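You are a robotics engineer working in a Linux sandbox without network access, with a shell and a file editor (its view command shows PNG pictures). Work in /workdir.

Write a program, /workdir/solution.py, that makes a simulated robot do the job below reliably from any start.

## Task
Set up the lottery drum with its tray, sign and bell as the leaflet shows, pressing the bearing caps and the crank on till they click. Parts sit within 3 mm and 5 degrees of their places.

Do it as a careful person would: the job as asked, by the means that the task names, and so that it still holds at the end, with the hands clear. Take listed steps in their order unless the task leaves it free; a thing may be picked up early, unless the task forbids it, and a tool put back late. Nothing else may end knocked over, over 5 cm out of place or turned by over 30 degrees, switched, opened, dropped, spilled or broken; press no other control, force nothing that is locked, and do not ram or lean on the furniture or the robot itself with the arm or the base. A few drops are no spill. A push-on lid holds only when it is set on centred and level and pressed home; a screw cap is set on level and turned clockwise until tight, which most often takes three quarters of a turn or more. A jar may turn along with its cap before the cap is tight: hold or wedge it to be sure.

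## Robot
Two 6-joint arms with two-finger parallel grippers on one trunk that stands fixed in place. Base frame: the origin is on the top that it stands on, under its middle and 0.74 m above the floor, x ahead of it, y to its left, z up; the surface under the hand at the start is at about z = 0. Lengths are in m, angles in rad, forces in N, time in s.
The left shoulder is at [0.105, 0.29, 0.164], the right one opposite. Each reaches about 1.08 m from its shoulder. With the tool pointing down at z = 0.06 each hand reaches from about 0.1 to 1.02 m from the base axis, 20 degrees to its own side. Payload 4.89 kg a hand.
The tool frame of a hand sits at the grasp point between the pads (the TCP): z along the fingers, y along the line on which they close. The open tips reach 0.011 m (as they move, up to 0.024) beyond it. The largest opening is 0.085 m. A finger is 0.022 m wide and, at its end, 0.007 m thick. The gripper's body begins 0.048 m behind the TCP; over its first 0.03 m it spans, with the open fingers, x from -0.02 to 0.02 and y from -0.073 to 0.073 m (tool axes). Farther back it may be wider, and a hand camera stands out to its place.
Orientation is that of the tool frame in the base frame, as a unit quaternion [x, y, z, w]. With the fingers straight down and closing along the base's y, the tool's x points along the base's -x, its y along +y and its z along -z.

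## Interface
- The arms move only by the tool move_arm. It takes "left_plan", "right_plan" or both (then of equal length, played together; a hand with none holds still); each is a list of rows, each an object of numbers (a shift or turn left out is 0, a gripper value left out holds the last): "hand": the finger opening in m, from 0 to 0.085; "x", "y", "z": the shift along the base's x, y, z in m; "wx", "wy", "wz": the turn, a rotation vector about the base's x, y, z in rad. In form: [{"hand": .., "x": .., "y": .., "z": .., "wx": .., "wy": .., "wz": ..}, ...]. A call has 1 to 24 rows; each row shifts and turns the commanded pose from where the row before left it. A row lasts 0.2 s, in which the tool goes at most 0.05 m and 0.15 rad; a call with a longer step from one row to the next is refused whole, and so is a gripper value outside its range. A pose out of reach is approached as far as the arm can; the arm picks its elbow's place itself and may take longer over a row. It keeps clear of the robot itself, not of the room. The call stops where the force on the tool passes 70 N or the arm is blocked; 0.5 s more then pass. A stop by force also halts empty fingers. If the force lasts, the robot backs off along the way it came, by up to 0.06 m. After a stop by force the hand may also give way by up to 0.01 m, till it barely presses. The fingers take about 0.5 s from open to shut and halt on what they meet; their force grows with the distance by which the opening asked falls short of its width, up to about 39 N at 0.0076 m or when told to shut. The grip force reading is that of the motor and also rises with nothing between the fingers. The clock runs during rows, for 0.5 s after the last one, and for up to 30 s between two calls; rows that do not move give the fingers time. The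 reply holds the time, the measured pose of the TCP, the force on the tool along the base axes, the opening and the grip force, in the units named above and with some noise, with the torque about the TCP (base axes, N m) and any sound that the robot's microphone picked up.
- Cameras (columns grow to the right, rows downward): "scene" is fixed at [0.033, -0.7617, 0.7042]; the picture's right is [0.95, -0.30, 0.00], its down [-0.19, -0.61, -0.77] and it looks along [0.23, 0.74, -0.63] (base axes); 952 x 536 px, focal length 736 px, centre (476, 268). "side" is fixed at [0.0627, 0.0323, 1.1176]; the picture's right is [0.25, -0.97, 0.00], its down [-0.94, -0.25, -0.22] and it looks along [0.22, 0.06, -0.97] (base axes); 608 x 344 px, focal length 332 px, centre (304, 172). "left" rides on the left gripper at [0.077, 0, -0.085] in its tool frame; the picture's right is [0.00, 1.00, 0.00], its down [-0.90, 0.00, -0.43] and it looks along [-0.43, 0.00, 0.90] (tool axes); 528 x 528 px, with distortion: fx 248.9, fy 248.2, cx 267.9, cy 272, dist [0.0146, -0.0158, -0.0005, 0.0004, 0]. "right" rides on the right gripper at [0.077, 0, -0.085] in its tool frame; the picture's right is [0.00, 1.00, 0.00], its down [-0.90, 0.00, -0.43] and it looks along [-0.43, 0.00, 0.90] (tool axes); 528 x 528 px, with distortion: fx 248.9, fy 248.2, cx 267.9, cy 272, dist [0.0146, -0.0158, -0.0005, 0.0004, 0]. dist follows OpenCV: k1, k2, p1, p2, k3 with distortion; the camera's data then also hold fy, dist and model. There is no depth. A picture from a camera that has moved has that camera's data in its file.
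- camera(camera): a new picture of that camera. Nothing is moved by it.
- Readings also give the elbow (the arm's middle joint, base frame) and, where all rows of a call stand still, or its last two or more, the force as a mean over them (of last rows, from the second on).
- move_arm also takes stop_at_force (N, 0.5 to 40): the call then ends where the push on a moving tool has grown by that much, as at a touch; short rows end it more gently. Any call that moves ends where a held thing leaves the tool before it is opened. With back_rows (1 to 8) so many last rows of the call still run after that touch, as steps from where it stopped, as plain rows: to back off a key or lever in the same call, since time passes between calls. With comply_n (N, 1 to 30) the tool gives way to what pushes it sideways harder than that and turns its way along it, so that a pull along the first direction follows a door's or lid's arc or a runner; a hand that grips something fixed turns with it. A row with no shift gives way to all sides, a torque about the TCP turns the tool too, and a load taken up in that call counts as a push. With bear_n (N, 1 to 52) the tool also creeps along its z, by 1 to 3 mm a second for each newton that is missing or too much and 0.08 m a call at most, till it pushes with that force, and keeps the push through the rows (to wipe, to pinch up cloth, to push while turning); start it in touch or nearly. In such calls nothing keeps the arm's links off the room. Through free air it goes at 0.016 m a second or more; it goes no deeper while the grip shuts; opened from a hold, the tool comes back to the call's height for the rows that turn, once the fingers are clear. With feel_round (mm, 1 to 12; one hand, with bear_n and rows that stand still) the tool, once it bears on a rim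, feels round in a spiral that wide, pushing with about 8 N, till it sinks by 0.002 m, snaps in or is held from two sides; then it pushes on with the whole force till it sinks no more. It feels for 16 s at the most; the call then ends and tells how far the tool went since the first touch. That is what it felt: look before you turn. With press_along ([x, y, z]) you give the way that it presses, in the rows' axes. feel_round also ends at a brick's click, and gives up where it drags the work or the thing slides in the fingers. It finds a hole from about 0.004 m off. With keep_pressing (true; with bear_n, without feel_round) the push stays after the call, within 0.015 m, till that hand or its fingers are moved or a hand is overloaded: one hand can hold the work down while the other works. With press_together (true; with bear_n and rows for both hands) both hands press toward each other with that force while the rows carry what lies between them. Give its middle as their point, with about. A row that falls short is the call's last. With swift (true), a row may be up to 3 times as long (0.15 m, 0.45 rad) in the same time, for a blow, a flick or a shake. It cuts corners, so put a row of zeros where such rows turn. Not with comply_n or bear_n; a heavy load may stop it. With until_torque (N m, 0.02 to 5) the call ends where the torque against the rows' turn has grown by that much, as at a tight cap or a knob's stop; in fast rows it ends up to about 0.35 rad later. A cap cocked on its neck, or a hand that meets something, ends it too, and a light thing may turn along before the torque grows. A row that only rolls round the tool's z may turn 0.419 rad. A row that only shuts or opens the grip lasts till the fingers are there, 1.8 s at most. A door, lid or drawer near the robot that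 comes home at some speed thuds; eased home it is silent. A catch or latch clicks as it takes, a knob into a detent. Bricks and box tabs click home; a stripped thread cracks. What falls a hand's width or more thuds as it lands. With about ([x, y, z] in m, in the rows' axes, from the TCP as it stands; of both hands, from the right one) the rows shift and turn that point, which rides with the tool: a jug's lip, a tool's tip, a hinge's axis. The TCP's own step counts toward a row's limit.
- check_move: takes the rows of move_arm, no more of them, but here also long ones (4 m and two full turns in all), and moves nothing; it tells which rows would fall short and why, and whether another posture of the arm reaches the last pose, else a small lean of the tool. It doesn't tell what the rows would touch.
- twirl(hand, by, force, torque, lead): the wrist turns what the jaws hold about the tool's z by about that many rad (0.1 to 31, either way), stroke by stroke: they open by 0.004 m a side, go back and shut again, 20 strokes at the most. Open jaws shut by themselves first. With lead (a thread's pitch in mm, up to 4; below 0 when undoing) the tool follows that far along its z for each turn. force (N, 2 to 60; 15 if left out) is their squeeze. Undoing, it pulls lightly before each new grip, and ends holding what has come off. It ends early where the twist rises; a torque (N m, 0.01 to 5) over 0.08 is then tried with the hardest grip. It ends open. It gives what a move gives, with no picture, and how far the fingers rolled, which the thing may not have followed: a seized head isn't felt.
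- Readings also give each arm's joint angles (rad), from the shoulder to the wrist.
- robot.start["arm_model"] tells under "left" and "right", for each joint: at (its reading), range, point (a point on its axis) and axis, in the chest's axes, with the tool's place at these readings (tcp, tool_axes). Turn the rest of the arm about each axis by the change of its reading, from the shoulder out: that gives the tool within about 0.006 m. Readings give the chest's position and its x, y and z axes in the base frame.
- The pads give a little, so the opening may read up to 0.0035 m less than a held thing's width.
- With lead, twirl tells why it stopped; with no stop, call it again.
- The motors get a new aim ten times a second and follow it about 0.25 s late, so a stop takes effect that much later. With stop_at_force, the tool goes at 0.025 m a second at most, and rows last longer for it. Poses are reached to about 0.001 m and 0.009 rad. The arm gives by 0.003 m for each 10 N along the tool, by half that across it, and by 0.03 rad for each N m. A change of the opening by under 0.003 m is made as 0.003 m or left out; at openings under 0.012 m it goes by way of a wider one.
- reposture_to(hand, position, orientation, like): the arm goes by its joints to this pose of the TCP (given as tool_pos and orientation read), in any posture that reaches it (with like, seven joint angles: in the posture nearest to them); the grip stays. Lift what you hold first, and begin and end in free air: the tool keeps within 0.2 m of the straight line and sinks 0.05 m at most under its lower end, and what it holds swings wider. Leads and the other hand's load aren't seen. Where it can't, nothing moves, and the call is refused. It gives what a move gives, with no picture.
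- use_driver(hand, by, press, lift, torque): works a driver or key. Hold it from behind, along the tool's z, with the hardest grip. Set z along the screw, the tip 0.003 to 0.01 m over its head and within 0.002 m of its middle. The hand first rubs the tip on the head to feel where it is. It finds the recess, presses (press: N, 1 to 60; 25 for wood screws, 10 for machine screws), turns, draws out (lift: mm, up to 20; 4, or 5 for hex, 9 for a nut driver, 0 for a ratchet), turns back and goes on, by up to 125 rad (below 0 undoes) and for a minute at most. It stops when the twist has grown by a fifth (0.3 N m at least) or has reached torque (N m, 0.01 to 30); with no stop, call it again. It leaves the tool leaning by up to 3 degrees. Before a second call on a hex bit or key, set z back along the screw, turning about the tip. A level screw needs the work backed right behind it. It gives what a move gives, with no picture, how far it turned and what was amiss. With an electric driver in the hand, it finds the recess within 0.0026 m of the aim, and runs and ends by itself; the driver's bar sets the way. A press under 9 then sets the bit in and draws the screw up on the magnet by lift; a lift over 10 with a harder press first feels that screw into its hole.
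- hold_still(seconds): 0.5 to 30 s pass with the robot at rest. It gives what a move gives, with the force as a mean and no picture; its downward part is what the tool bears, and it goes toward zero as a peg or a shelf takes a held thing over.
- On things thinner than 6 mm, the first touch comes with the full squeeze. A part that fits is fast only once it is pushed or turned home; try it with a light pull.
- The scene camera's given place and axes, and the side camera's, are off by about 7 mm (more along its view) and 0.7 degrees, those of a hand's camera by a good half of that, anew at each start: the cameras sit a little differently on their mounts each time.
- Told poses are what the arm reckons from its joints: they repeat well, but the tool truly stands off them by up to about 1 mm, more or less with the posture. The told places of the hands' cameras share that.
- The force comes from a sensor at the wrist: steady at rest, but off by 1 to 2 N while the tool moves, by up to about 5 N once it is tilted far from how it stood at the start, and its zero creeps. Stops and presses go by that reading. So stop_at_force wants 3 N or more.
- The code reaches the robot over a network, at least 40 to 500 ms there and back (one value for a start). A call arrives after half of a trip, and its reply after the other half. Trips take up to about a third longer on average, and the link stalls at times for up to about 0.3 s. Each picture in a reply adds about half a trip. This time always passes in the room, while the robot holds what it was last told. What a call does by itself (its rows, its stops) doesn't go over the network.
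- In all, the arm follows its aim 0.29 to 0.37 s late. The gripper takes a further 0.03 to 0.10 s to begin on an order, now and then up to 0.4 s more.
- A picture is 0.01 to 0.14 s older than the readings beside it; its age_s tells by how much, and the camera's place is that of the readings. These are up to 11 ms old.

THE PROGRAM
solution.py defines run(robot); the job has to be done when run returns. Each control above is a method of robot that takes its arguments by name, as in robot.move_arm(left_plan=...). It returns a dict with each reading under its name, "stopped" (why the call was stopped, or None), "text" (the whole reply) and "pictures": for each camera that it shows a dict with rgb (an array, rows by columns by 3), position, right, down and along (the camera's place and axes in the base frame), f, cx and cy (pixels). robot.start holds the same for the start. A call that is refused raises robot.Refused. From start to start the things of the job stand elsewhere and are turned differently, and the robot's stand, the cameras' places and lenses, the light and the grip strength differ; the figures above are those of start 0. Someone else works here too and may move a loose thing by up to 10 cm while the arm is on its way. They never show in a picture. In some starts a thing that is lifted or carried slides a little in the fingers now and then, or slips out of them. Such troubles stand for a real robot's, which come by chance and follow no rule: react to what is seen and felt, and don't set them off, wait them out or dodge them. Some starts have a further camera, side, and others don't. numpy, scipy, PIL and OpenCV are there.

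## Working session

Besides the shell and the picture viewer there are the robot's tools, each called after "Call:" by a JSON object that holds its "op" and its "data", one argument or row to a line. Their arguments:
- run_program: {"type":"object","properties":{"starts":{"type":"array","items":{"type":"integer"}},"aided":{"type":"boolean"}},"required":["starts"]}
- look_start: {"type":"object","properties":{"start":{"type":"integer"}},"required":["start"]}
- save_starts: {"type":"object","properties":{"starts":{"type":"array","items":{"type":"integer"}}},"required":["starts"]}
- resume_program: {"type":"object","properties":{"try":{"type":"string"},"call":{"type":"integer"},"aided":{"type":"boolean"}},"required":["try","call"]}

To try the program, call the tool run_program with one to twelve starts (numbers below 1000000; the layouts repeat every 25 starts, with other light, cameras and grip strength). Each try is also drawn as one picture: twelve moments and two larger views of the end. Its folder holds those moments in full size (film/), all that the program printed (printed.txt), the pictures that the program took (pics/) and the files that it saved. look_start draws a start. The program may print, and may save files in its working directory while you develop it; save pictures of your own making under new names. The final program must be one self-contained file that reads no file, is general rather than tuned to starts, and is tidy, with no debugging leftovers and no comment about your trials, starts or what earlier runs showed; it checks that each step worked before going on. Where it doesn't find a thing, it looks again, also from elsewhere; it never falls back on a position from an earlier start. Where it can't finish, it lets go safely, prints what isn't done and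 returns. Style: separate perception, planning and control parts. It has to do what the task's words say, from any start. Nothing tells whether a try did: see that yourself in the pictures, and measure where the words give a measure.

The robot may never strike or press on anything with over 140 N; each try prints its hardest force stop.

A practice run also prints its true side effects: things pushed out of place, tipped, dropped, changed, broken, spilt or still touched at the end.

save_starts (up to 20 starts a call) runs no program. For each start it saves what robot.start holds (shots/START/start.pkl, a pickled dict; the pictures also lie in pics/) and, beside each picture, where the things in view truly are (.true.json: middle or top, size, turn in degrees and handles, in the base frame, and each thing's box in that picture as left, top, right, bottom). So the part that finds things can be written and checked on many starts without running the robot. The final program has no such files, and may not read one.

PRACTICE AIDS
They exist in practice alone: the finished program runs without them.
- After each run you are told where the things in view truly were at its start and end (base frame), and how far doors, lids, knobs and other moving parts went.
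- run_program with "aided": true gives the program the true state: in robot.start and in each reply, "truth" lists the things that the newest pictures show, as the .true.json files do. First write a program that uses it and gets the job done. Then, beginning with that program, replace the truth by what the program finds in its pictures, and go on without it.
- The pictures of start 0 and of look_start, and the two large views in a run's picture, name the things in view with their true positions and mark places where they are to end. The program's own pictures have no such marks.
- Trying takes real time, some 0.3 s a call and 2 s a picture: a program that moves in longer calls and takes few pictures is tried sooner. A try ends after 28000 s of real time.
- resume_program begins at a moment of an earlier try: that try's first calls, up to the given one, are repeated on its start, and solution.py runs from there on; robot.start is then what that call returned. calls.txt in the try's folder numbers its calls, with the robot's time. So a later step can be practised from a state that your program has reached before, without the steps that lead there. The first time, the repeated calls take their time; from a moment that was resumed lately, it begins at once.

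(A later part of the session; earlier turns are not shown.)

```bash
cd /workdir && cat src/g_lookout.py
```

```text
# Likeness from which a thing counts as found without a closer look, after one, for want of a better,
# and as worth a look.
SURE, CONFIRMED, FAIR, LIKELY = 0.62, 0.5, 0.45, 0.36
WIDE_LOOK, SEARCH_LOOK, NEAR_LOOK = 0.36, 0.28, 0.17
# Seen from the leaflet: the part of the table on which the kit lies, and the spots at which to look for it.
KIT_AREA, KIT_EDGE, TABLE_FRONT, TABLE_BACK = Area(shift(-0.29, 0.035), (0.33, 0.5)), -0.43, -0.7, 0.08
SPOTS = ((-0.26, -0.22), (-0.26, 0.28), (-0.48, 0.14), (-0.12, 0.33),
         (-0.42, 0.42), (-0.48, -0.18), (-0.3, 0.03), (-0.1, -0.3))


class Lookout:
    """Finds the things with the hands' cameras and keeps the scene up to date."""

    def __init__(self, pilot):
        self.pilot, self.arms, self.scene = pilot, pilot.arms, pilot.scene
        self.hatch_known = False
        self.uncalibrated = list(HANDS)
        self.missed = set()

    def kit_area(self):
        return KIT_AREA._replace(middle=self.scene.poses["leaflet"] @ KIT_AREA.middle)

    def spots(self):
        return [place(self.scene.poses["leaflet"], (x, y, 0.02)) for x, y in SPOTS]

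    def look_at(self, point, height, left_out=(), earlier=(), side=None):
        """A new view of a point from a height, from a given side or from another one than some earlier views."""
        bodies = self.scene.bodies(*left_out) + [(MAST, SAME), (ARM_FEET, SAME)]
        hands = [hand for hand in HANDS if not self.pilot.loads[hand]]
        poses, costs = looks_at(point, height, bodies, [view.eye for view in earlier], side)
        hand, _ = self.pilot.go_to_best(hands, poses, costs, WIDEST)
        return self.pilot.view(hand)

    def survey(self):
        """Finds the leaflet, the walls and all things of the kit, and calibrates the cameras on the base."""
        arms, pilot, scene = self.arms, self.pilot, self.scene
        pictures = arms.robot.start["pictures"]
        overviews = [pilot.view(camera, picture) for camera, picture in pictures.items() if camera not in HANDS]
        views = [pilot.view(hand, pictures.get(hand)) for hand in HANDS]
        arms.nudge({hand: (0.45 - arms.aim[hand][2, 3]) * Z for hand in HANDS}, 8)
        views += [pilot.view(hand) for hand in HANDS]
        pilot.early_pans = {hand: self._safe_pans(hand, overviews + views) for hand in HANDS}
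        views += self._find_leaflet()
        scene.walls = walls_around(scene.poses["leaflet"], views)
        views += [self.look_at(spot, WIDE_LOOK) for spot in self.spots()[:2]]
        self.find("base", views, sure=CONFIRMED)
        views += self.calibrate(views)
        for name in ("rack", "drum", "bell", "tray", "crank", "cap 1", "cap 2"):
            with contextlib.suppress(Trouble):
                self.find(name, views)
            if name == "bell":
                pilot.early_pans.clear()

    def _safe_pans(self, hand, views):
        """The pans that take a shoulder no farther over the table, nor up to anything that may be the bell."""
        pan, around = self.arms.joints(hand)[0], Area(mirrored(hand, shift(*ARM_FOOT)), (0.18, 0.18))
        bells = [(BELL, shift(*spot)) for spot in golden_spots(views, around)]
        low, high = free_pans(hand, pan, [(MAST, SAME)] + bells)
        return max(low, min(pan, 0) - 0.03), high

    def _find_leaflet(self):
        views = []
        for hand, (y, tilt) in itertools.product(HANDS[::-1], ((-0.14, 20), (-0.02, 20), (-0.25, 30), (0.08, 30))):
            poses = [mirrored(hand, shift(x, y + aside, 0.42) @ turn(-tilt * DEG * Y) @ DOWN)
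                     for x in (0.36, 0.33) for aside in (0, -0.05, -0.1)]
            free = rank_poses(self.pilot.space(hand), poses, 0.1 * np.arange(6), self.arms.joints(hand), WIDEST)
            with contextlib.suppress(Trouble):
                if free:
                    self.pilot.go(hand, min(free, key=first)[1])
                    views.append(self.pilot.view(hand))
                    score, pose = search_leaflet(views)
                    if score > 0.45:
                        self.scene.add("leaflet", pose)
                        return views
        raise Trouble("the leaflet is not to be seen")

    def calibrate(self, earlier=()):
        """Calibrates the hands' cameras that still need it and can get over the base.  Gives the views taken."""
        views = []
        for hand in sorted(self.uncalibrated, key=lambda hand: self.arms.pose(hand)[2, 3]):
            with contextlib.suppress(Trouble):
                views += self._calibrate(hand, [view for view in earlier if view.mount is self.pilot.mounts[hand]])
                self.uncalibrated.remove(hand)
        return views

    def _calibrate(self, hand, earlier):
        """Corrects where a hand's camera sits, from its earlier views of the base and three with the wrist rolled."""
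        base, views = self.scene.poses["base"], []
        poses = [shift(*base[:2, 3] + (x, y), 0.27) @ DOWN
                 for x in (-0.04, 0, 0.04, 0.08, 0.12) for y in (-0.04, 0, 0.04)]
        self.pilot.go_to_best([hand], poses, [5 * np.linalg.norm(pose[:2, 3] - base[:2, 3]) for pose in poses])
        posture = self.arms.joints(hand)
        for roll in (-1.9, 0.0, 1.9) if posture[5] < 0 else (1.9, 0.0, -1.9):
            with contextlib.suppress(Trouble):
                self.pilot.go(hand, np.r_[posture[:5], roll])
            views.append(self.pilot.view(hand))
        earlier, others = best_views(earlier, BASE, base[:3, 3], 3), self.scene.bodies("base")
        # Only the views from elsewhere can tell a turned base from a turned camera.
        base = fit(BASE, base, views, others, UNTURNED, reaches=(14, 10, 6, 3), calibrate=True)
        base = fit(BASE, base, earlier + views, others, reaches=(6, 3, 2.5), calibrate=True)
        if likeness(BASE, base, views, others)[0] < CONFIRMED:
            self.pilot.mounts[hand][:] = SAME
            self.scene.doubtful.add("base")
            raise Trouble("the base is not where it was")
        self.scene.move("base", base)
        return views

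    def _sought(self, name):
        """The shape to look for under a name, and the things that may hide it."""
        scene = self.scene
        shape = scene.whole(name) if name in scene.poses else FULL_RACK if name == "rack" else kind_of(name).shape
        return shape, self.scene.bodies(*scene.group(name)) + [(MAST, SAME), (ARM_FEET, SAME)]

    def _may_have_fallen(self, name):
        return name in STEPS and (name in self.scene.poses or name in self.missed)

    def _weighed(self, name, found, views):
        """Some likely poses of a thing, best first, with their likeness lowered by how odd each would be."""
        scene, (shape, others), weighed = self.scene, self._sought(name), []
        for score, pose in found:
            x, y, _ = place(inverse(scene.poses["leaflet"]) @ pose, shape.centre)
            if TABLE_FRONT < x < TABLE_BACK and (y > KIT_EDGE or name in scene.poses):
                toppled = pose[2, :3] @ scene.poses.get(name, pose)[2, :3] < 0.9
                odds = credit(shape, pose, views, others) * (1 - 0.2 * (y < KIT_EDGE)) * (1 - 0.04 * toppled)
                weighed.append((score * odds, pose))
        return sorted(weighed, key=first, reverse=True)

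    def _search(self, name, views, area):
        """Likely poses of a thing, with all that sits on it, in an area."""
        (shape, others), kind, fallen = self._sought(name), kind_of(name), self._may_have_fallen(name)
        rests = headings(kind.rests if fallen else kind.rests[:1], kind.twins if shape is kind.shape else [SAME])
        found = search(shape, rests, views, area, others, *[self.scene.floor] * fallen)
        for niche in self.scene.niches(name) if fallen else []:
            found.append(judged(shape, niche, best_views(views, shape, place(niche, shape.centre), 4), others, SEATED))
        return self._weighed(name, found, views)

    def _closer(self, name, pose):
        """Looks at a likely pose from several sides.  Gives the best pose's likeness, that pose and the views."""
        (shape, others), fallen = self._sought(name), self._may_have_fallen(name)
        point, views = place(pose, shape.centre), []
        for _ in range(2 + fallen):
            views.append(self.look_at(point, NEAR_LOOK + 0.1 * (shape.radius > 0.08), self.scene.group(name), views))
        found = self._search(name, views, Area(shift(*point[:2]), (0.03 + shape.radius,) * 2))
        more = [polish(shape, pose, views, others)]
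        if fallen:
            more += [(score - 0.04, tumbled) for score, tumbled in search_tumbled(shape, views, point, others)]
        score, pose = max(found + self._weighed(name, more, views), key=first, default=(0.0, pose))
        return score, self._right_way_up(name, pose, views) if fallen and score > LIKELY else pose, views

    def _right_way_up(self, name, pose, views):
        """A hollow part has the same outline when upside down: gives the pose in which its closed end looks plain."""
        shape, others = self._sought(name)
        if shape not in CLOSED_ENDS:
            return pose
        end, options = CLOSED_ENDS[shape], []
        for option in (pose, pose @ turn(np.pi * Y, shape.centre)):
            side = option[:3, :3] @ end.normal
            if side[2] > -0.3 and not hollowness(end, option, views, others):
                with contextlib.suppress(Trouble):
                    views.append(self.look_at(place(pose, shape.centre), NEAR_LOOK, [name], side=side))
            options.append((min(hollowness(end, option, views, others), default=0.41 - 0.27 * abs(side[2])), option))
        return min(options, key=first)[1]

    def _leads(self, name, views):
        """Looks for a thing where it was last and then all over the table, and gives its likely poses one by one.

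        A part that leans on something looks little like one that lies flat, so after each round come some faint leads.
        """
        scene, shape, fallen, followed = self.scene, kind_of(name).shape, self._may_have_fallen(name), []
        rounds = [[None], self.spots()[2:]] if views else [self.spots()]
        if name in scene.poses:
            last = place(scene.poses[name], shape.centre) * (1, 1, 0) + 0.02 * Z
            rounds = [[last, last], sorted(self.spots(), key=lambda spot: np.linalg.norm(spot - last))]

        def fresh(found, least):
            for score, pose in sorted(found, key=first, reverse=True):
                point = place(pose, shape.centre)
                if score > least and all(np.linalg.norm(point - old) > max(0.025, 0.8 * shape.radius * fallen)
                                         or score > faint + 0.2 for faint, old in followed):
                    followed.append((score, point))
                    yield score, pose

        leads = []
        for spots in rounds:
            for spot in spots:
                with contextlib.suppress(Trouble):
                    if spot is not None:
                        views.append(self.look_at(spot, SEARCH_LOOK, scene.group(name), views[-2:]))
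                    area = self.kit_area() if spot is None else Area(shift(*spot[:2]), (0.2, 0.2))
                    found = self._search(name, views, area)
                    yield from itertools.islice(fresh(found, LIKELY), 4 - 2 * fallen)
                    leads += found
            yield from itertools.islice(fresh(leads, 0.06 if fallen else LIKELY), 2 + len(spots) // 2)

    def find(self, name, views=None, sure=SURE):
        """Follows the leads to a thing until the pictures confirm one; failing that, takes the best if it is fair."""
        views, best = [] if views is None else views, (FAIR, None)
        plainness = 0.1 * name.startswith("cap")  # many things look a little like a cap
        for score, pose in self._leads(name, views):
            with contextlib.suppress(Trouble):
                if score < sure + plainness:
                    score, pose, close = self._closer(name, pose)
                    views += close
                best = max(best, (score, pose), key=first)
            if best[0] > CONFIRMED + 1.5 * plainness + 0.03 * self._may_have_fallen(name):
                break
        if best[1] is None:
            self.missed.add(name)
            raise Trouble(f"the {name} is not to be found")
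        self._enter(name, best[1])

    def _enter(self, name, pose):
        scene = self.scene
        seated = self._may_have_fallen(name) and scene.sits(name, pose)
        if name == "drum":
            self.hatch_known = not self._may_have_fallen(name)
        if name in scene.poses:
            scene.move(name, pose)
        elif name == "rack":
            for part, seat in RACK_PLACES.items():
                scene.add(part, pose @ seat, "rack")
        scene.add(name, pose, ("drum" if name == "crank" else "base") if seated else None)
        scene.doubtful.discard(name)
        if seated:
            scene.centre(name)

    def clear_doubts(self):
        """Finds again what was not where it had been."""
        scene = self.scene
        for name in [name for name in ("base", "rack", *STEPS) if name in scene.doubtful and name in scene.poses]:
            if scene.holders[name]:
                self.find("rack" if scene.holders[name] == "rack" else "base")
                if self.shows(name, self.views_of(name, 2)) > LIKELY:
                    scene.doubtful.discard(name)
                    continue
            self.find(name, sure=1.0)

    def views_of(self, name, count):
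        shape, pose, views = kind_of(name).shape, self.scene.poses[name], []
        top = place(pose, shape.corners)[:, 2].max()
        for _ in range(count):
            views.append(self.look_at(place(pose, shape.centre), max(top + 0.08, NEAR_LOOK),
                                      self.scene.group(name), views))
        return views

    def shows(self, name, views):
        """How well some views show a thing at the place where it is taken to be.  The sign may lean in its slot."""
        poses = [self.scene.poses[name] @ turn(lean * DEG * X) for lean in ((0, -3, 3) if name == "sign" else (0,))]
        return max(judged(kind_of(name).shape, pose, views, self.scene.bodies(name), SEATED)[0] for pose in poses)

    def confirm(self, name, views):
        """Makes sure that a part sits in its place; where some views leave a doubt, by two close ones."""
        if self.shows(name, views) < CONFIRMED and self.shows(name, self.views_of(name, 2)) < LIKELY:
            self.scene.doubtful.add(name)
            raise Trouble(f"the {name} is not to be seen in its place")

    def measure(self, name, views):
        """Takes a thing's exact pose from close views."""
        shape, others = kind_of(name).shape, self.scene.bodies(name)
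        score, pose = judged(shape, self.scene.poses[name], views, others, LYING, (7, 4, 2.5))
        for way in (X, -X, Y, -Y) if score < SURE else ():
            better, shifted = judged(shape, shift(*9 * MM * way) @ pose, views, others, LYING, (13, 7, 4, 2.5))
            if better > score + 0.05:
                score, pose = better, shifted
        if score < LIKELY:
            self.scene.doubtful.add(name)
            raise Trouble(f"the {name} is not where it was")
        self.scene.move(name, pose)

    def review(self, view):
        """Checks the loose things in a view, and follows up those that have been moved."""
        scene, moved = self.scene, []
        for name in [name for name, holder in scene.holders.items() if holder is None and name != "leaflet"]:
            shape, pose, others = kind_of(name).shape, scene.poses[name], self.scene.bodies(name)
            if likeness(shape, pose, [view], others)[1] < 0.3 or self.shows(name, [view]) > LIKELY:
                continue
            for score, found in self._search(name, [view], Area(shift(*pose[:2, 3]), (0.13, 0.13)))[:1]:
                distance = np.linalg.norm(place(found, shape.centre) - place(pose, shape.centre))
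                if score > CONFIRMED + 0.1 and distance > 4 * MM:
                    scene.move(name, found)
                    moved.append(name)
                    if found[2, :3] @ pose[2, :3] < 0.9:
                        scene.doubtful.add(name)
        if moved:
            raise Trouble(f"the {' and the '.join(moved)} had been moved")

    def drum_roll(self, span):
        """Looks how far the mounted drum is turned from where the leaflet shows it.  An unseen hatch is below."""
        scene, views = self.scene, self.views_of("drum", 2)
        self.measure("base", views)
        others = self.scene.bodies(*scene.group("drum"))
        pose = scene.seat("drum") @ turn(scene.roll_of("drum") * X)
        score, pose = search_roll(scene.whole("drum"), pose, views, others, span)
        if score < LIKELY:
            raise Trouble("the drum is not to be seen on its posts")
        if not self.hatch_known and "crank" not in scene.group("drum"):
            contrasts, faces = hatch_contrasts(pose, views), pose @ DRUM_FACES
            self.hatch_known = contrasts.max() > 0.08
            pose = faces[np.argmax(contrasts if self.hatch_known else -faces[:, 2, 2])]
        scene.move("drum", pose)
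        scene.centre("drum")
        return scene.roll_of("drum")
```

Call:
{"op": "run_program", "data": {
  "starts": [201,183,184,49,62,63,64,66,68,72,73,186]
}}

```text
start 201: the program ran to its end; ended at 829 s after 487 calls; force stops 0; side effects: none; picture: runs/045_start201/film.png
truly, at the start (base frame, m): lottery drum base middle [0.339, -0.017, 0.016], turned 87.0 degrees; drum post middle [0.207, 0.212, 0.074], turned 9.0 degrees; drum post middle [0.216, 0.157, 0.074], turned 9.0 degrees; lottery drum middle [0.42, -0.246, 0.069], turned 89.0 degrees; ball tray middle [0.131, -0.025, 0.01], turned -73.0 degrees; hand bell middle [0.482, -0.374, 0.048], turned -161.0 degrees; prize sign middle [0.198, 0.266, 0.06], turned 9.0 degrees; bearing cap middle [0.126, 0.185, 0.011], turned 83.0 degrees; bearing cap middle [0.465, 0.347, 0.011], turned -43.0 degrees; drum crank middle [0.28, -0.254, 0.011], turned -163.0 degrees; lottery drum leaflet middle [0.59, 0.031, 0.133], turned -79.0 degrees; post rack middle [0.207, 0.212, 0.012], turned -81.0 degrees
truly, at the end (base frame, m): lottery drum base middle [0.339, -0.017, 0.016], turned 87.0 degrees; drum post middle [0.306, 0.024, 0.072], turned -3.0 degrees; drum post middle [0.302, -0.054, 0.072], turned -3.0 degrees; lottery drum middle [0.304, -0.005, 0.117], turned -3.0 degrees; ball tray middle [0.413, -0.02, 0.027], turned -93.0 degrees; hand bell middle [0.404, -0.105, 0.07], turned -134.0 degrees; prize sign middle [0.295, -0.103, 0.058], turned 87.0 degrees; bearing cap middle [0.306, 0.024, 0.139], turned -3.0 degrees; bearing cap middle [0.302, -0.054, 0.139], turned -3.0 degrees; drum crank middle [0.308, 0.066, 0.094], turned -4.0 degrees
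The lottery drum is set up.

start 183: the program ran to its end; ended at 858 s after 509 calls; force stops 0; side effects: none; picture: runs/045_start183/film.png
truly, at the start (base frame, m): lottery drum base middle [0.284, 0.067, 0.016], turned -159.0 degrees; drum post middle [0.401, 0.327, 0.074], turned 15.0 degrees; drum post middle [0.415, 0.273, 0.074], turned 15.0 degrees; lottery drum middle [0.45, -0.141, 0.069], turned 102.0 degrees; ball tray middle [0.211, 0.327, 0.01], turned -80.0 degrees; hand bell middle [0.299, -0.226, 0.048], turned 45.0 degrees; prize sign middle [0.387, 0.38, 0.06], turned 15.0 degrees; bearing cap middle [0.385, 0.537, 0.011], turned 29.0 degrees; bearing cap middle [0.196, 0.248, 0.011], turned -128.0 degrees; drum crank middle [0.318, -0.131, 0.011], turned -169.0 degrees; lottery drum leaflet middle [0.611, 0.101, 0.133], turned -82.0 degrees; post rack middle [0.401, 0.327, 0.012], turned -75.0 degrees
truly, at the end (base frame, m): lottery drum base middle [0.284, 0.067, 0.016], turned -159.0 degrees; drum post middle [0.26, 0.02, 0.072], turned -69.0 degrees; drum post middle [0.333, 0.048, 0.072], turned -69.0 degrees; lottery drum middle [0.29, 0.031, 0.117], turned -68.0 degrees; ball tray middle [0.258, 0.136, 0.027], turned -159.0 degrees; hand bell middle [0.338, 0.162, 0.07], turned 39.0 degrees; prize sign middle [0.381, 0.061, 0.058], turned -159.0 degrees; bearing cap middle [0.26, 0.02, 0.139], turned -69.0 degrees; bearing cap middle [0.333, 0.048, 0.139], turned -68.0 degrees; drum crank middle [0.224, 0.005, 0.094], turned -68.0 degrees
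cap 1: the left hand was stopped on its way down.
The lottery drum is set up.

start 184: the program ran to its end; ended at 1129 s after 539 calls; force stops 0; side effects: none; picture: runs/045_start184/film.png
truly, at the start (base frame, m): lottery drum base middle [0.203, -0.063, 0.016], turned 73.0 degrees; drum post middle [0.471, 0.065, 0.074], turned -13.0 degrees; drum post middle [0.459, 0.012, 0.074], turned -13.0 degrees; lottery drum middle [0.391, -0.348, 0.069], turned 56.0 degrees; ball tray middle [0.304, 0.354, 0.01], turned 175.0 degrees; hand bell middle [0.155, -0.349, 0.048], turned -175.0 degrees; prize sign middle [0.483, 0.119, 0.06], turned -13.0 degrees; bearing cap middle [0.274, 0.124, 0.011], turned 138.0 degrees; bearing cap middle [0.245, 0.254, 0.011], turned -97.0 degrees; drum crank middle [0.212, -0.274, 0.011], turned -172.0 degrees; lottery drum leaflet middle [0.619, -0.105, 0.133], turned -96.0 degrees; post rack middle [0.471, 0.065, 0.012], turned -103.0 degrees
truly, at the end (base frame, m): lottery drum base middle [0.203, -0.063, 0.016], turned 73.0 degrees; drum post middle [0.181, -0.015, 0.072], turned -17.0 degrees; drum post middle [0.158, -0.089, 0.072], turned -17.0 degrees; lottery drum middle [0.172, -0.043, 0.117], turned 165.0 degrees; ball tray middle [0.274, -0.085, 0.027], turned -107.0 degrees; hand bell middle [0.242, -0.164, 0.07], turned 173.0 degrees; prize sign middle [0.14, -0.135, 0.058], turned 73.0 degrees; bearing cap middle [0.158, -0.089, 0.139], turned 163.0 degrees; bearing cap middle [0.181, -0.015, 0.139], turned 163.0 degrees; drum crank middle [0.192, 0.025, 0.094], turned 166.0 degrees
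tray: it is not between the fingers.
The lottery drum is set up.

start 49: the program ran to its end; ended at 932 s after 557 calls; force stops 0; side effects: none; picture: runs/045_start49/film.png
truly, at the start (base frame, m): lottery drum base middle [0.366, 0.048, 0.016], turned 12.0 degrees; drum post middle [0.414, 0.379, 0.074], turned 22.0 degrees; drum post middle [0.435, 0.328, 0.074], turned 22.0 degrees; lottery drum middle [0.435, -0.168, 0.069], turned 91.0 degrees; ball tray middle [0.148, 0.039, 0.01], turned 137.0 degrees; hand bell middle [0.298, -0.279, 0.048], turned 13.0 degrees; prize sign middle [0.394, 0.43, 0.06], turned 22.0 degrees; bearing cap middle [0.273, 0.326, 0.011], turned 154.0 degrees; bearing cap middle [0.206, 0.252, 0.011], turned -43.0 degrees; drum crank middle [0.275, -0.171, 0.011], turned 169.0 degrees; post rack middle [0.414, 0.379, 0.012], turned -68.0 degrees; lottery drum leaflet middle [0.625, 0.068, 0.133], turned -83.0 degrees
truly, at the end (base frame, m): lottery drum base middle [0.366, 0.048, 0.016], turned 12.0 degrees; drum post middle [0.397, 0.091, 0.072], turned 102.0 degrees; drum post middle [0.32, 0.074, 0.072], turned 102.0 degrees; lottery drum middle [0.368, 0.085, 0.117], turned -79.0 degrees; ball tray middle [0.381, -0.024, 0.027], turned -168.0 degrees; hand bell middle [0.297, -0.037, 0.07], turned -18.0 degrees; prize sign middle [0.271, 0.069, 0.058], turned 12.0 degrees; bearing cap middle [0.32, 0.074, 0.139], turned -78.0 degrees; bearing cap middle [0.397, 0.091, 0.139], turned -78.0 degrees; drum crank middle [0.438, 0.1, 0.094], turned 109.0 degrees
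crank: it is not between the fingers.
The lottery drum is set up.

start 62: the program ran to its end; ended at 810 s after 473 calls; force stops 0; side effects: none; picture: runs/045_start62/film.png
truly, at the start (base frame, m): lottery drum base middle [0.357, 0.019, 0.016], turned 10.0 degrees; drum post middle [0.253, 0.307, 0.074], turned 17.0 degrees; drum post middle [0.269, 0.254, 0.074], turned 17.0 degrees; lottery drum middle [0.438, -0.228, 0.069], turned 100.0 degrees; ball tray middle [0.039, 0.149, 0.01], turned -66.0 degrees; hand bell middle [0.219, -0.304, 0.048], turned 163.0 degrees; prize sign middle [0.237, 0.36, 0.06], turned 17.0 degrees; bearing cap middle [0.173, 0.021, 0.011], turned 3.0 degrees; bearing cap middle [0.166, 0.227, 0.011], turned 95.0 degrees; drum crank middle [0.167, -0.184, 0.011], turned 162.0 degrees; lottery drum leaflet middle [0.595, 0.092, 0.133], turned -79.0 degrees; post rack middle [0.253, 0.307, 0.012], turned -73.0 degrees
truly, at the end (base frame, m): lottery drum base middle [0.357, 0.019, 0.016], turned 10.0 degrees; drum post middle [0.39, 0.06, 0.072], turned 100.0 degrees; drum post middle [0.313, 0.046, 0.072], turned 100.0 degrees; lottery drum middle [0.36, 0.054, 0.117], turned 101.0 degrees; ball tray middle [0.371, -0.054, 0.027], turned 10.0 degrees; hand bell middle [0.287, -0.062, 0.07], turned -177.0 degrees; prize sign middle [0.264, 0.042, 0.058], turned -170.0 degrees; bearing cap middle [0.39, 0.06, 0.139], turned 100.0 degrees; bearing cap middle [0.313, 0.046, 0.139], turned 100.0 degrees; drum crank middle [0.43, 0.068, 0.094], turned 102.0 degrees
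The lottery drum is set up.

start 63: the program ran to its end; ended at 1034 s after 599 calls; force stops 0; side effects: none; picture: runs/045_start63/film.png
truly, at the start (base frame, m): lottery drum base middle [0.342, 0.016, 0.016], turned -70.0 degrees; drum post middle [0.279, 0.31, 0.074], turned 40.0 degrees; drum post middle [0.315, 0.268, 0.074], turned 40.0 degrees; lottery drum middle [0.451, -0.202, 0.069], turned 90.0 degrees; ball tray middle [0.094, 0.078, 0.01], turned 21.0 degrees; hand bell middle [0.161, -0.168, 0.048], turned -72.0 degrees; prize sign middle [0.244, 0.352, 0.06], turned 40.0 degrees; bearing cap middle [0.253, 0.173, 0.011], turned 81.0 degrees; bearing cap middle [0.112, 0.15, 0.011], turned 82.0 degrees; drum crank middle [0.282, -0.185, 0.011], turned -165.0 degrees; stand shelf middle [0.534, -0.472, 0.021], turned -76.0 degrees; post rack middle [0.279, 0.31, 0.012], turned -50.0 degrees; stand shelf middle [0.452, -0.492, 0.021], turned -76.0 degrees; shelf rest middle [0.452, -0.492, 0.007], turned -76.0 degrees; lottery drum leaflet middle [0.587, 0.14, 0.133], turned -73.0 degrees; display stand leaflet middle [0.791, -0.667, 0.133], turned -76.0 degrees
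truly, at the end (base frame, m): lottery drum base middle [0.342, 0.016, 0.016], turned -70.0 degrees; drum post middle [0.389, -0.009, 0.072], turned 20.0 degrees; drum post middle [0.361, 0.065, 0.072], turned 20.0 degrees; lottery drum middle [0.378, 0.022, 0.117], turned -172.0 degrees; ball tray middle [0.273, -0.01, 0.027], turned 110.0 degrees; hand bell middle [0.248, 0.072, 0.07], turned -65.0 degrees; prize sign middle [0.349, 0.112, 0.058], turned 110.0 degrees; bearing cap middle [0.361, 0.066, 0.139], turned -160.0 degrees; bearing cap middle [0.389, -0.009, 0.139], turned 20.0 degrees; drum crank middle [0.403, -0.045, 0.094], turned -179.0 degrees
cap 2: the cap 2 is not where it was.
The lottery drum is set up.

start 64: the program ran to its end; ended at 997 s after 571 calls; force stops 0; side effects: none; picture: runs/045_start64/film.png
truly, at the start (base frame, m): lottery drum base middle [0.294, -0.062, 0.016], turned 75.0 degrees; drum post middle [0.416, 0.229, 0.074], turned -6.0 degrees; drum post middle [0.41, 0.174, 0.074], turned -6.0 degrees; lottery drum middle [0.314, -0.285, 0.069], turned 86.0 degrees; ball tray middle [0.071, 0.2, 0.01], turned -144.0 degrees; hand bell middle [0.303, -0.403, 0.048], turned 20.0 degrees; prize sign middle [0.421, 0.284, 0.06], turned -6.0 degrees; bearing cap middle [0.252, 0.208, 0.011], turned -114.0 degrees; bearing cap middle [0.11, 0.063, 0.011], turned 38.0 degrees; drum crank middle [0.094, -0.15, 0.011], turned -180.0 degrees; lottery drum leaflet middle [0.546, -0.134, 0.133], turned -93.0 degrees; post rack middle [0.416, 0.229, 0.012], turned -96.0 degrees; stand shelf middle [0.3, -0.586, 0.021], turned -95.0 degrees
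truly, at the end (base frame, m): lottery drum base middle [0.294, -0.062, 0.016], turned 75.0 degrees; drum post middle [0.271, -0.015, 0.072], turned -15.0 degrees; drum post middle [0.25, -0.09, 0.072], turned -15.0 degrees; lottery drum middle [0.263, -0.043, 0.117], turned -16.0 degrees; ball tray middle [0.366, -0.081, 0.027], turned -105.0 degrees; hand bell middle [0.337, -0.161, 0.07], turned 34.0 degrees; prize sign middle [0.235, -0.136, 0.058], turned 75.0 degrees; bearing cap middle [0.271, -0.015, 0.139], turned -15.0 degrees; bearing cap middle [0.25, -0.09, 0.139], turned 165.0 degrees; drum crank middle [0.281, 0.025, 0.094], turned -22.0 degrees
The lottery drum is set up.

start 66: the program ran to its end; ended at 1025 s after 490 calls; force stops 0; side effects: none; picture: runs/045_start66/film.png
truly, at the start (base frame, m): lottery drum base middle [0.223, 0.016, 0.016], turned -179.0 degrees; drum post middle [0.408, 0.293, 0.074], turned -4.0 degrees; drum post middle [0.405, 0.238, 0.074], turned -4.0 degrees; lottery drum middle [0.417, -0.267, 0.069], turned 86.0 degrees; ball tray middle [0.423, 0.044, 0.01], turned 147.0 degrees; hand bell middle [0.186, -0.271, 0.048], turned -51.0 degrees; prize sign middle [0.412, 0.347, 0.06], turned -4.0 degrees; bearing cap middle [0.43, 0.148, 0.011], turned -135.0 degrees; bearing cap middle [0.281, 0.3, 0.011], turned -52.0 degrees; drum crank middle [0.152, -0.169, 0.011], turned -170.0 degrees; lottery drum leaflet middle [0.606, -0.028, 0.133], turned -85.0 degrees; post rack middle [0.408, 0.293, 0.012], turned -94.0 degrees
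truly, at the end (base frame, m): lottery drum base middle [0.223, 0.015, 0.016], turned -179.0 degrees; drum post middle [0.184, -0.02, 0.072], turned -89.0 degrees; drum post middle [0.263, -0.019, 0.072], turned -89.0 degrees; lottery drum middle [0.215, -0.02, 0.117], turned -76.0 degrees; ball tray middle [0.222, 0.09, 0.027], turned -179.0 degrees; hand bell middle [0.307, 0.084, 0.07], turned -17.0 degrees; prize sign middle [0.311, -0.023, 0.058], turned -179.0 degrees; bearing cap middle [0.263, -0.019, 0.139], turned -89.0 degrees; bearing cap middle [0.184, -0.02, 0.139], turned 91.0 degrees; drum crank middle [0.143, -0.021, 0.094], turned -85.0 degrees
The lottery drum is set up.

start 68: the program ran to its end; ended at 860 s after 540 calls; force stops 0; side effects: none; picture: runs/045_start68/film.png
truly, at the start (base frame, m): lottery drum base middle [0.348, -0.058, 0.016], turned -95.0 degrees; drum post middle [0.424, 0.225, 0.074], turned -10.0 degrees; drum post middle [0.414, 0.171, 0.074], turned -10.0 degrees; lottery drum middle [0.391, -0.323, 0.069], turned 86.0 degrees; ball tray middle [0.3, 0.179, 0.01], turned -146.0 degrees; hand bell middle [0.189, -0.352, 0.048], turned 138.0 degrees; prize sign middle [0.434, 0.279, 0.06], turned -10.0 degrees; bearing cap middle [0.145, -0.026, 0.011], turned -58.0 degrees; bearing cap middle [0.184, 0.195, 0.011], turned -176.0 degrees; drum crank middle [0.153, -0.115, 0.011], turned 163.0 degrees; lottery drum leaflet middle [0.612, -0.057, 0.133], turned -98.0 degrees; post rack middle [0.424, 0.225, 0.012], turned -100.0 degrees
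truly, at the end (base frame, m): lottery drum base middle [0.348, -0.058, 0.016], turned -95.0 degrees; drum post middle [0.379, -0.1, 0.072], turned -5.0 degrees; drum post middle [0.387, -0.022, 0.072], turned -5.0 degrees; lottery drum middle [0.382, -0.07, 0.117], turned -3.0 degrees; ball tray middle [0.275, -0.052, 0.027], turned -95.0 degrees; hand bell middle [0.288, 0.031, 0.07], turned 171.0 degrees; prize sign middle [0.396, 0.026, 0.058], turned -95.0 degrees; bearing cap middle [0.379, -0.1, 0.139], turned 175.0 degrees; bearing cap middle [0.387, -0.022, 0.139], turned -5.0 degrees; drum crank middle [0.375, -0.141, 0.094], turned 8.0 degrees
The lottery drum is set up.

start 72: the program ran to its end; ended at 735 s after 431 calls; force stops 0; side effects: none; picture: runs/045_start72/film.png
truly, at the start (base frame, m): lottery drum base middle [0.348, -0.029, 0.016], turned 25.0 degrees; drum post middle [0.456, 0.237, 0.074], turned -6.0 degrees; drum post middle [0.451, 0.183, 0.074], turned -6.0 degrees; lottery drum middle [0.436, -0.272, 0.069], turned 90.0 degrees; ball tray middle [0.296, 0.284, 0.01], turned 38.0 degrees; hand bell middle [0.267, -0.387, 0.048], turned 56.0 degrees; prize sign middle [0.461, 0.292, 0.06], turned -6.0 degrees; bearing cap middle [0.578, 0.198, 0.011], turned -97.0 degrees; bearing cap middle [0.354, 0.174, 0.011], turned -172.0 degrees; drum crank middle [0.275, -0.246, 0.011], turned 164.0 degrees; lottery drum leaflet middle [0.635, -0.074, 0.133], turned -91.0 degrees; post rack middle [0.456, 0.237, 0.012], turned -96.0 degrees
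truly, at the end (base frame, m): lottery drum base middle [0.348, -0.029, 0.016], turned 25.0 degrees; drum post middle [0.368, 0.02, 0.072], turned -65.0 degrees; drum post middle [0.297, -0.014, 0.072], turned -65.0 degrees; lottery drum middle [0.341, 0.007, 0.117], turned -70.0 degrees; ball tray middle [0.379, -0.096, 0.027], turned 25.0 degrees; hand bell middle [0.3, -0.127, 0.07], turned 30.0 degrees; prize sign middle [0.252, -0.032, 0.058], turned 25.0 degrees; bearing cap middle [0.368, 0.02, 0.139], turned 115.0 degrees; bearing cap middle [0.297, -0.014, 0.139], turned -65.0 degrees; drum crank middle [0.405, 0.037, 0.094], turned 120.0 degrees
The lottery drum is set up.

start 73: the program ran to its end; ended at 923 s after 554 calls; force stops 0; side effects: none; picture: runs/045_start73/film.png
truly, at the start (base frame, m): lottery drum base middle [0.313, -0.012, 0.016], turned -96.0 degrees; drum post middle [0.372, 0.265, 0.074], turned 20.0 degrees; drum post middle [0.391, 0.214, 0.074], turned 20.0 degrees; lottery drum middle [0.36, -0.231, 0.069], turned 88.0 degrees; ball tray middle [0.163, 0.266, 0.01], turned -163.0 degrees; hand bell middle [0.12, -0.156, 0.048], turned 90.0 degrees; prize sign middle [0.353, 0.317, 0.06], turned 20.0 degrees; bearing cap middle [0.221, 0.197, 0.011], turned -144.0 degrees; bearing cap middle [0.122, 0.193, 0.011], turned 48.0 degrees; drum crank middle [0.233, -0.243, 0.011], turned -168.0 degrees; lottery drum leaflet middle [0.562, -0.096, 0.133], turned -87.0 degrees; post rack middle [0.372, 0.265, 0.012], turned -70.0 degrees
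truly, at the end (base frame, m): lottery drum base middle [0.313, -0.012, 0.016], turned -96.0 degrees; drum post middle [0.343, -0.055, 0.072], turned -6.0 degrees; drum post middle [0.351, 0.023, 0.072], turned -6.0 degrees; lottery drum middle [0.346, -0.025, 0.117], turned 7.0 degrees; ball tray middle [0.24, -0.005, 0.027], turned -96.0 degrees; hand bell middle [0.255, 0.08, 0.07], turned 88.0 degrees; prize sign middle [0.362, 0.071, 0.058], turned -96.0 degrees; bearing cap middle [0.351, 0.023, 0.139], turned -6.0 degrees; bearing cap middle [0.343, -0.055, 0.139], turned -6.0 degrees; drum crank middle [0.338, -0.095, 0.094], turned 170.0 degrees
bell: the bell is not where it was.
The lottery drum is set up.

start 186: the program ran to its end; ended at 840 s after 475 calls; force stops 0; side effects: none; picture: runs/045_start186/film.png
truly, at the start (base frame, m): lottery drum base middle [0.33, 0.019, 0.016], turned -179.0 degrees; drum post middle [0.439, 0.311, 0.074], turned 10.0 degrees; drum post middle [0.448, 0.256, 0.074], turned 10.0 degrees; lottery drum middle [0.381, -0.221, 0.069], turned 91.0 degrees; ball tray middle [0.282, 0.227, 0.01], turned 33.0 degrees; hand bell middle [0.211, -0.309, 0.048], turned -23.0 degrees; prize sign middle [0.429, 0.365, 0.06], turned 10.0 degrees; bearing cap middle [0.149, 0.109, 0.011], turned 34.0 degrees; bearing cap middle [0.446, 0.187, 0.011], turned 69.0 degrees; drum crank middle [0.167, -0.146, 0.011], turned -166.0 degrees; lottery drum leaflet middle [0.619, 0.001, 0.133], turned -92.0 degrees; post rack middle [0.439, 0.311, 0.012], turned -80.0 degrees
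truly, at the end (base frame, m): lottery drum base middle [0.33, 0.019, 0.016], turned -179.0 degrees; drum post middle [0.291, -0.016, 0.072], turned 90.0 degrees; drum post middle [0.37, -0.015, 0.072], turned 91.0 degrees; lottery drum middle [0.321, -0.016, 0.117], turned 90.0 degrees; ball tray middle [0.329, 0.094, 0.027], turned 1.0 degrees; hand bell middle [0.416, 0.088, 0.07], turned 18.0 degrees; prize sign middle [0.418, -0.017, 0.058], turned -179.0 degrees; bearing cap middle [0.291, -0.016, 0.139], turned -89.0 degrees; bearing cap middle [0.37, -0.015, 0.139], turned 90.0 degrees; drum crank middle [0.25, -0.017, 0.094], turned 88.0 degrees
The lottery drum is set up.
```

```bash
cd /workdir && cat tmp/ends.py; ls runs/045_start201; for f in tmp/mass/*; do if [ $(wc -l < $f) -gt 1 ] || grep -q TIMEOUT $f; then echo "== $f $(tail -1 $f | cut -c1-60)"; fi; done; ls tmp/mass | wc -l
```

```text
import numpy as np,sys
# per line: start, then x y z yaw (mm, deg) of base post post drum tray bell sign cap cap crank
NAMES='post post drum tray bell sign cap cap crank'.split()
W={'post':(39,35,72,90),'drum':(9,35,117,None),'tray':(0,-74,27,0),'bell':(-85,-68,70,None),'sign':(-88,40,58,0),'cap':(39,35,139,90),'crank':(80,35,94,None)}
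for l in sys.stdin:
    v=list(map(float,l.split()))
    if not v: continue
    s,v=int(v[0]),np.reshape(v[1:],(10,4)); a=np.radians(v[0,3]); R=np.array([[np.cos(a),np.sin(a)],[-np.sin(a),np.cos(a)]]); o=[]
    for n,p in zip(NAMES,v[1:]):
        q=np.r_[R@(p[:2]-v[0,:2]),p[2]]
        if n in('post','cap'): q[0]=abs(q[0])
        e=np.linalg.norm(q-W[n][:3]); o.append('%s %.1f'%(n,e)+('' if W[n][3] is None else '/%d°'%abs((p[3]-v[0,3]-W[n][3]+90)%180-90)))
    print(s,*o)
calls.txt
film
film.png
pics
printed.txt
solution.py
== tmp/mass/10042.txt 10042 OK sim 609 cpu 50 post 1:l/12/0-0°/0.5 post 2:l/12/0-0
== tmp/mass/10077.txt 10077 OK sim 755 cpu 132 bell:l/13/30-30°/2.5 post 1:l/12/0-
== tmp/mass/538.txt 538 FAILED sim 393 cpu 186 post 1:l/12/0-0°/0.4 post 2:l/12/
== tmp/mass/545.txt 545 TIMEOUT
== tmp/mass/557.txt 557 TIMEOUT
== tmp/mass/586.txt 586 TIMEOUT
192
```

```bash
cd /workdir && python tmp/ends.py <<'EOF'
201 339 -17 16 87  306 24 72 -3  302 -54 72 -3  304 -5 117 -3  413 -20 27 -93  404 -105 70 -134  295 -103 58 87  306 24 139 -3  302 -54 139 -3  308 66 94 -4
183 284 67 16 -159  260 20 72 -69  333 48 72 -69  290 31 117 -68  258 136 27 -159  338 162 70 39  381 61 58 -159  260 20 139 -69  333 48 139 -68  224 5 94 -68
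184 203 -63 16 73  181 -15 72 -17  158 -89 72 -17  172 -43 117 165  274 -85 27 -107  242 -164 70 173  140 -135 58 73  158 -89 139 163  181 -15 139 163  192 25 94 166
49 366 48 16 12  397 91 72 102  320 74 72 102  368 85 117 -79  381 -24 27 -168  297 -37 70 -18  271 69 58 12  320 74 139 -78  397 91 139 -78  438 100 94 109
62 357 19 16 10  390 60 72 100  313 46 72 100  360 54 117 101  371 -54 27 10  287 -62 70 -177  264 42 58 -170  390 60 139 100  313 46 139 100  430 68 94 102
63 342 16 16 -70  389 -9 72 20  361 65 72 20  378 22 117 -172  273 -10 27 110  248 72 70 -65  349 112 58 110  361 66 139 -160  389 -9 139 20  403 -45 94 -179
64 294 -62 16 75  271 -15 72 -15  250 -90 72 -15  263 -43 117 -16  366 -81 27 -105  337 -161 70 34  235 -136 58 75  271 -15 139 -15  250 -90 139 165  281 25 94 -22
66 223 15 16 -179  184 -20 72 -89  263 -19 72 -89  215 -20 117 -76  222 90 27 -179  307 84 70 -17  311 -23 58 -179  263 -19 139 -89  184 -20 139 91  143 -21 94 -85
68 348 -58 16 -95  379 -100 72 -5  387 -22 72 -5  382 -70 117 -3  275 -52 27 -95  288 31 70 171  396 26 58 -95  379 -100 139 175  387 -22 139 -5  375 -141 94 8
72 348 -29 16 25  368 20 72 -65  297 -14 72 -65  341 7 117 -70  379 -96 27 25  300 -127 70 30  252 -32 58 25  368 20 139 115  297 -14 139 -65  405 37 94 120
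73 313 -12 16 -96  343 -55 72 -6  351 23 72 -6  346 -25 117 7  240 -5 27 -96  255 80 70 88  362 71 58 -96  351 23 139 -6  343 -55 139 -6  338 -95 94 170
186 330 19 16 -179  291 -16 72 90  370 -15 72 91  321 -16 117 90  329 94 27 1  416 88 70 18  418 -17 58 -179  291 -16 139 -89  370 -15 139 90  250 -17 94 88
EOF
cut -c1-250 tmp/mass/586.txt; grep -n -i "stop\|touch" runs/045_start183/calls.txt | head -40; head -3 runs/045_start183/calls.txt
```

```text
201 post 0.2/0° post 0.1/0° drum 1.3 tray 0.9/0° bell 1.6 sign 0.6/0° cap 0.2/0° cap 0.1/0° crank 1.3
183 post 0.4/0° post 0.3/0° drum 1.9 tray 0.5/0° bell 1.4 sign 0.5/0° cap 0.4/0° cap 0.3/1° crank 2.2
184 post 0.5/0° post 1.1/0° drum 1.2 tray 0.4/0° bell 1.2 sign 1.1/0° cap 1.1/0° cap 0.5/0° crank 1.6
49 post 0.7/0° post 0.6/0° drum 1.0 tray 0.5/0° bell 0.8 sign 0.6/0° cap 0.6/0° cap 0.7/0° crank 1.5
62 post 0.7/0° post 0.8/0° drum 1.1 tray 1.2/0° bell 2.0 sign 1.3/0° cap 0.7/0° cap 0.8/0° crank 0.7
63 post 0.8/0° post 0.7/0° drum 2.5 tray 0.9/0° bell 1.2 sign 0.6/0° cap 1.5/0° cap 0.8/0° crank 2.3
64 post 0.8/0° post 0.6/0° drum 1.3 tray 0.5/0° bell 1.0 sign 2.5/0° cap 0.8/0° cap 0.6/0° crank 0.7
66 post 0.9/0° post 0.5/0° drum 0.4 tray 1.1/0° bell 0.5 sign 0.8/0° cap 0.5/0° cap 0.9/0° crank 0.7
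68 post 0.5/0° post 0.8/0° drum 0.1 tray 0.8/0° bell 1.6 sign 0.5/0° cap 0.5/0° cap 0.8/0° crank 0.9
72 post 1.0/0° post 0.9/0° drum 0.6 tray 0.3/0° bell 0.5 sign 2.2/0° cap 1.0/0° cap 0.9/0° crank 0.9
73 post 0.9/0° post 0.9/0° drum 1.0 tray 0.9/0° bell 0.8 sign 0.3/0° cap 0.9/0° cap 0.9/0° crank 1.5
186 post 0.9/1° post 0.5/0° drum 0.6 tray 1.1/0° bell 2.3 sign 2.6/0° cap 0.9/0° cap 0.5/1° crank 0.7
crank: no hand has room at its place.
crank: no hand has room at its place.
crank: no hand has room at its place.
crank: no hand has room at its place.
586 TIMEOUT
1 2.5 s move_arm
2 2.6 s camera
3 2.7 s camera
```

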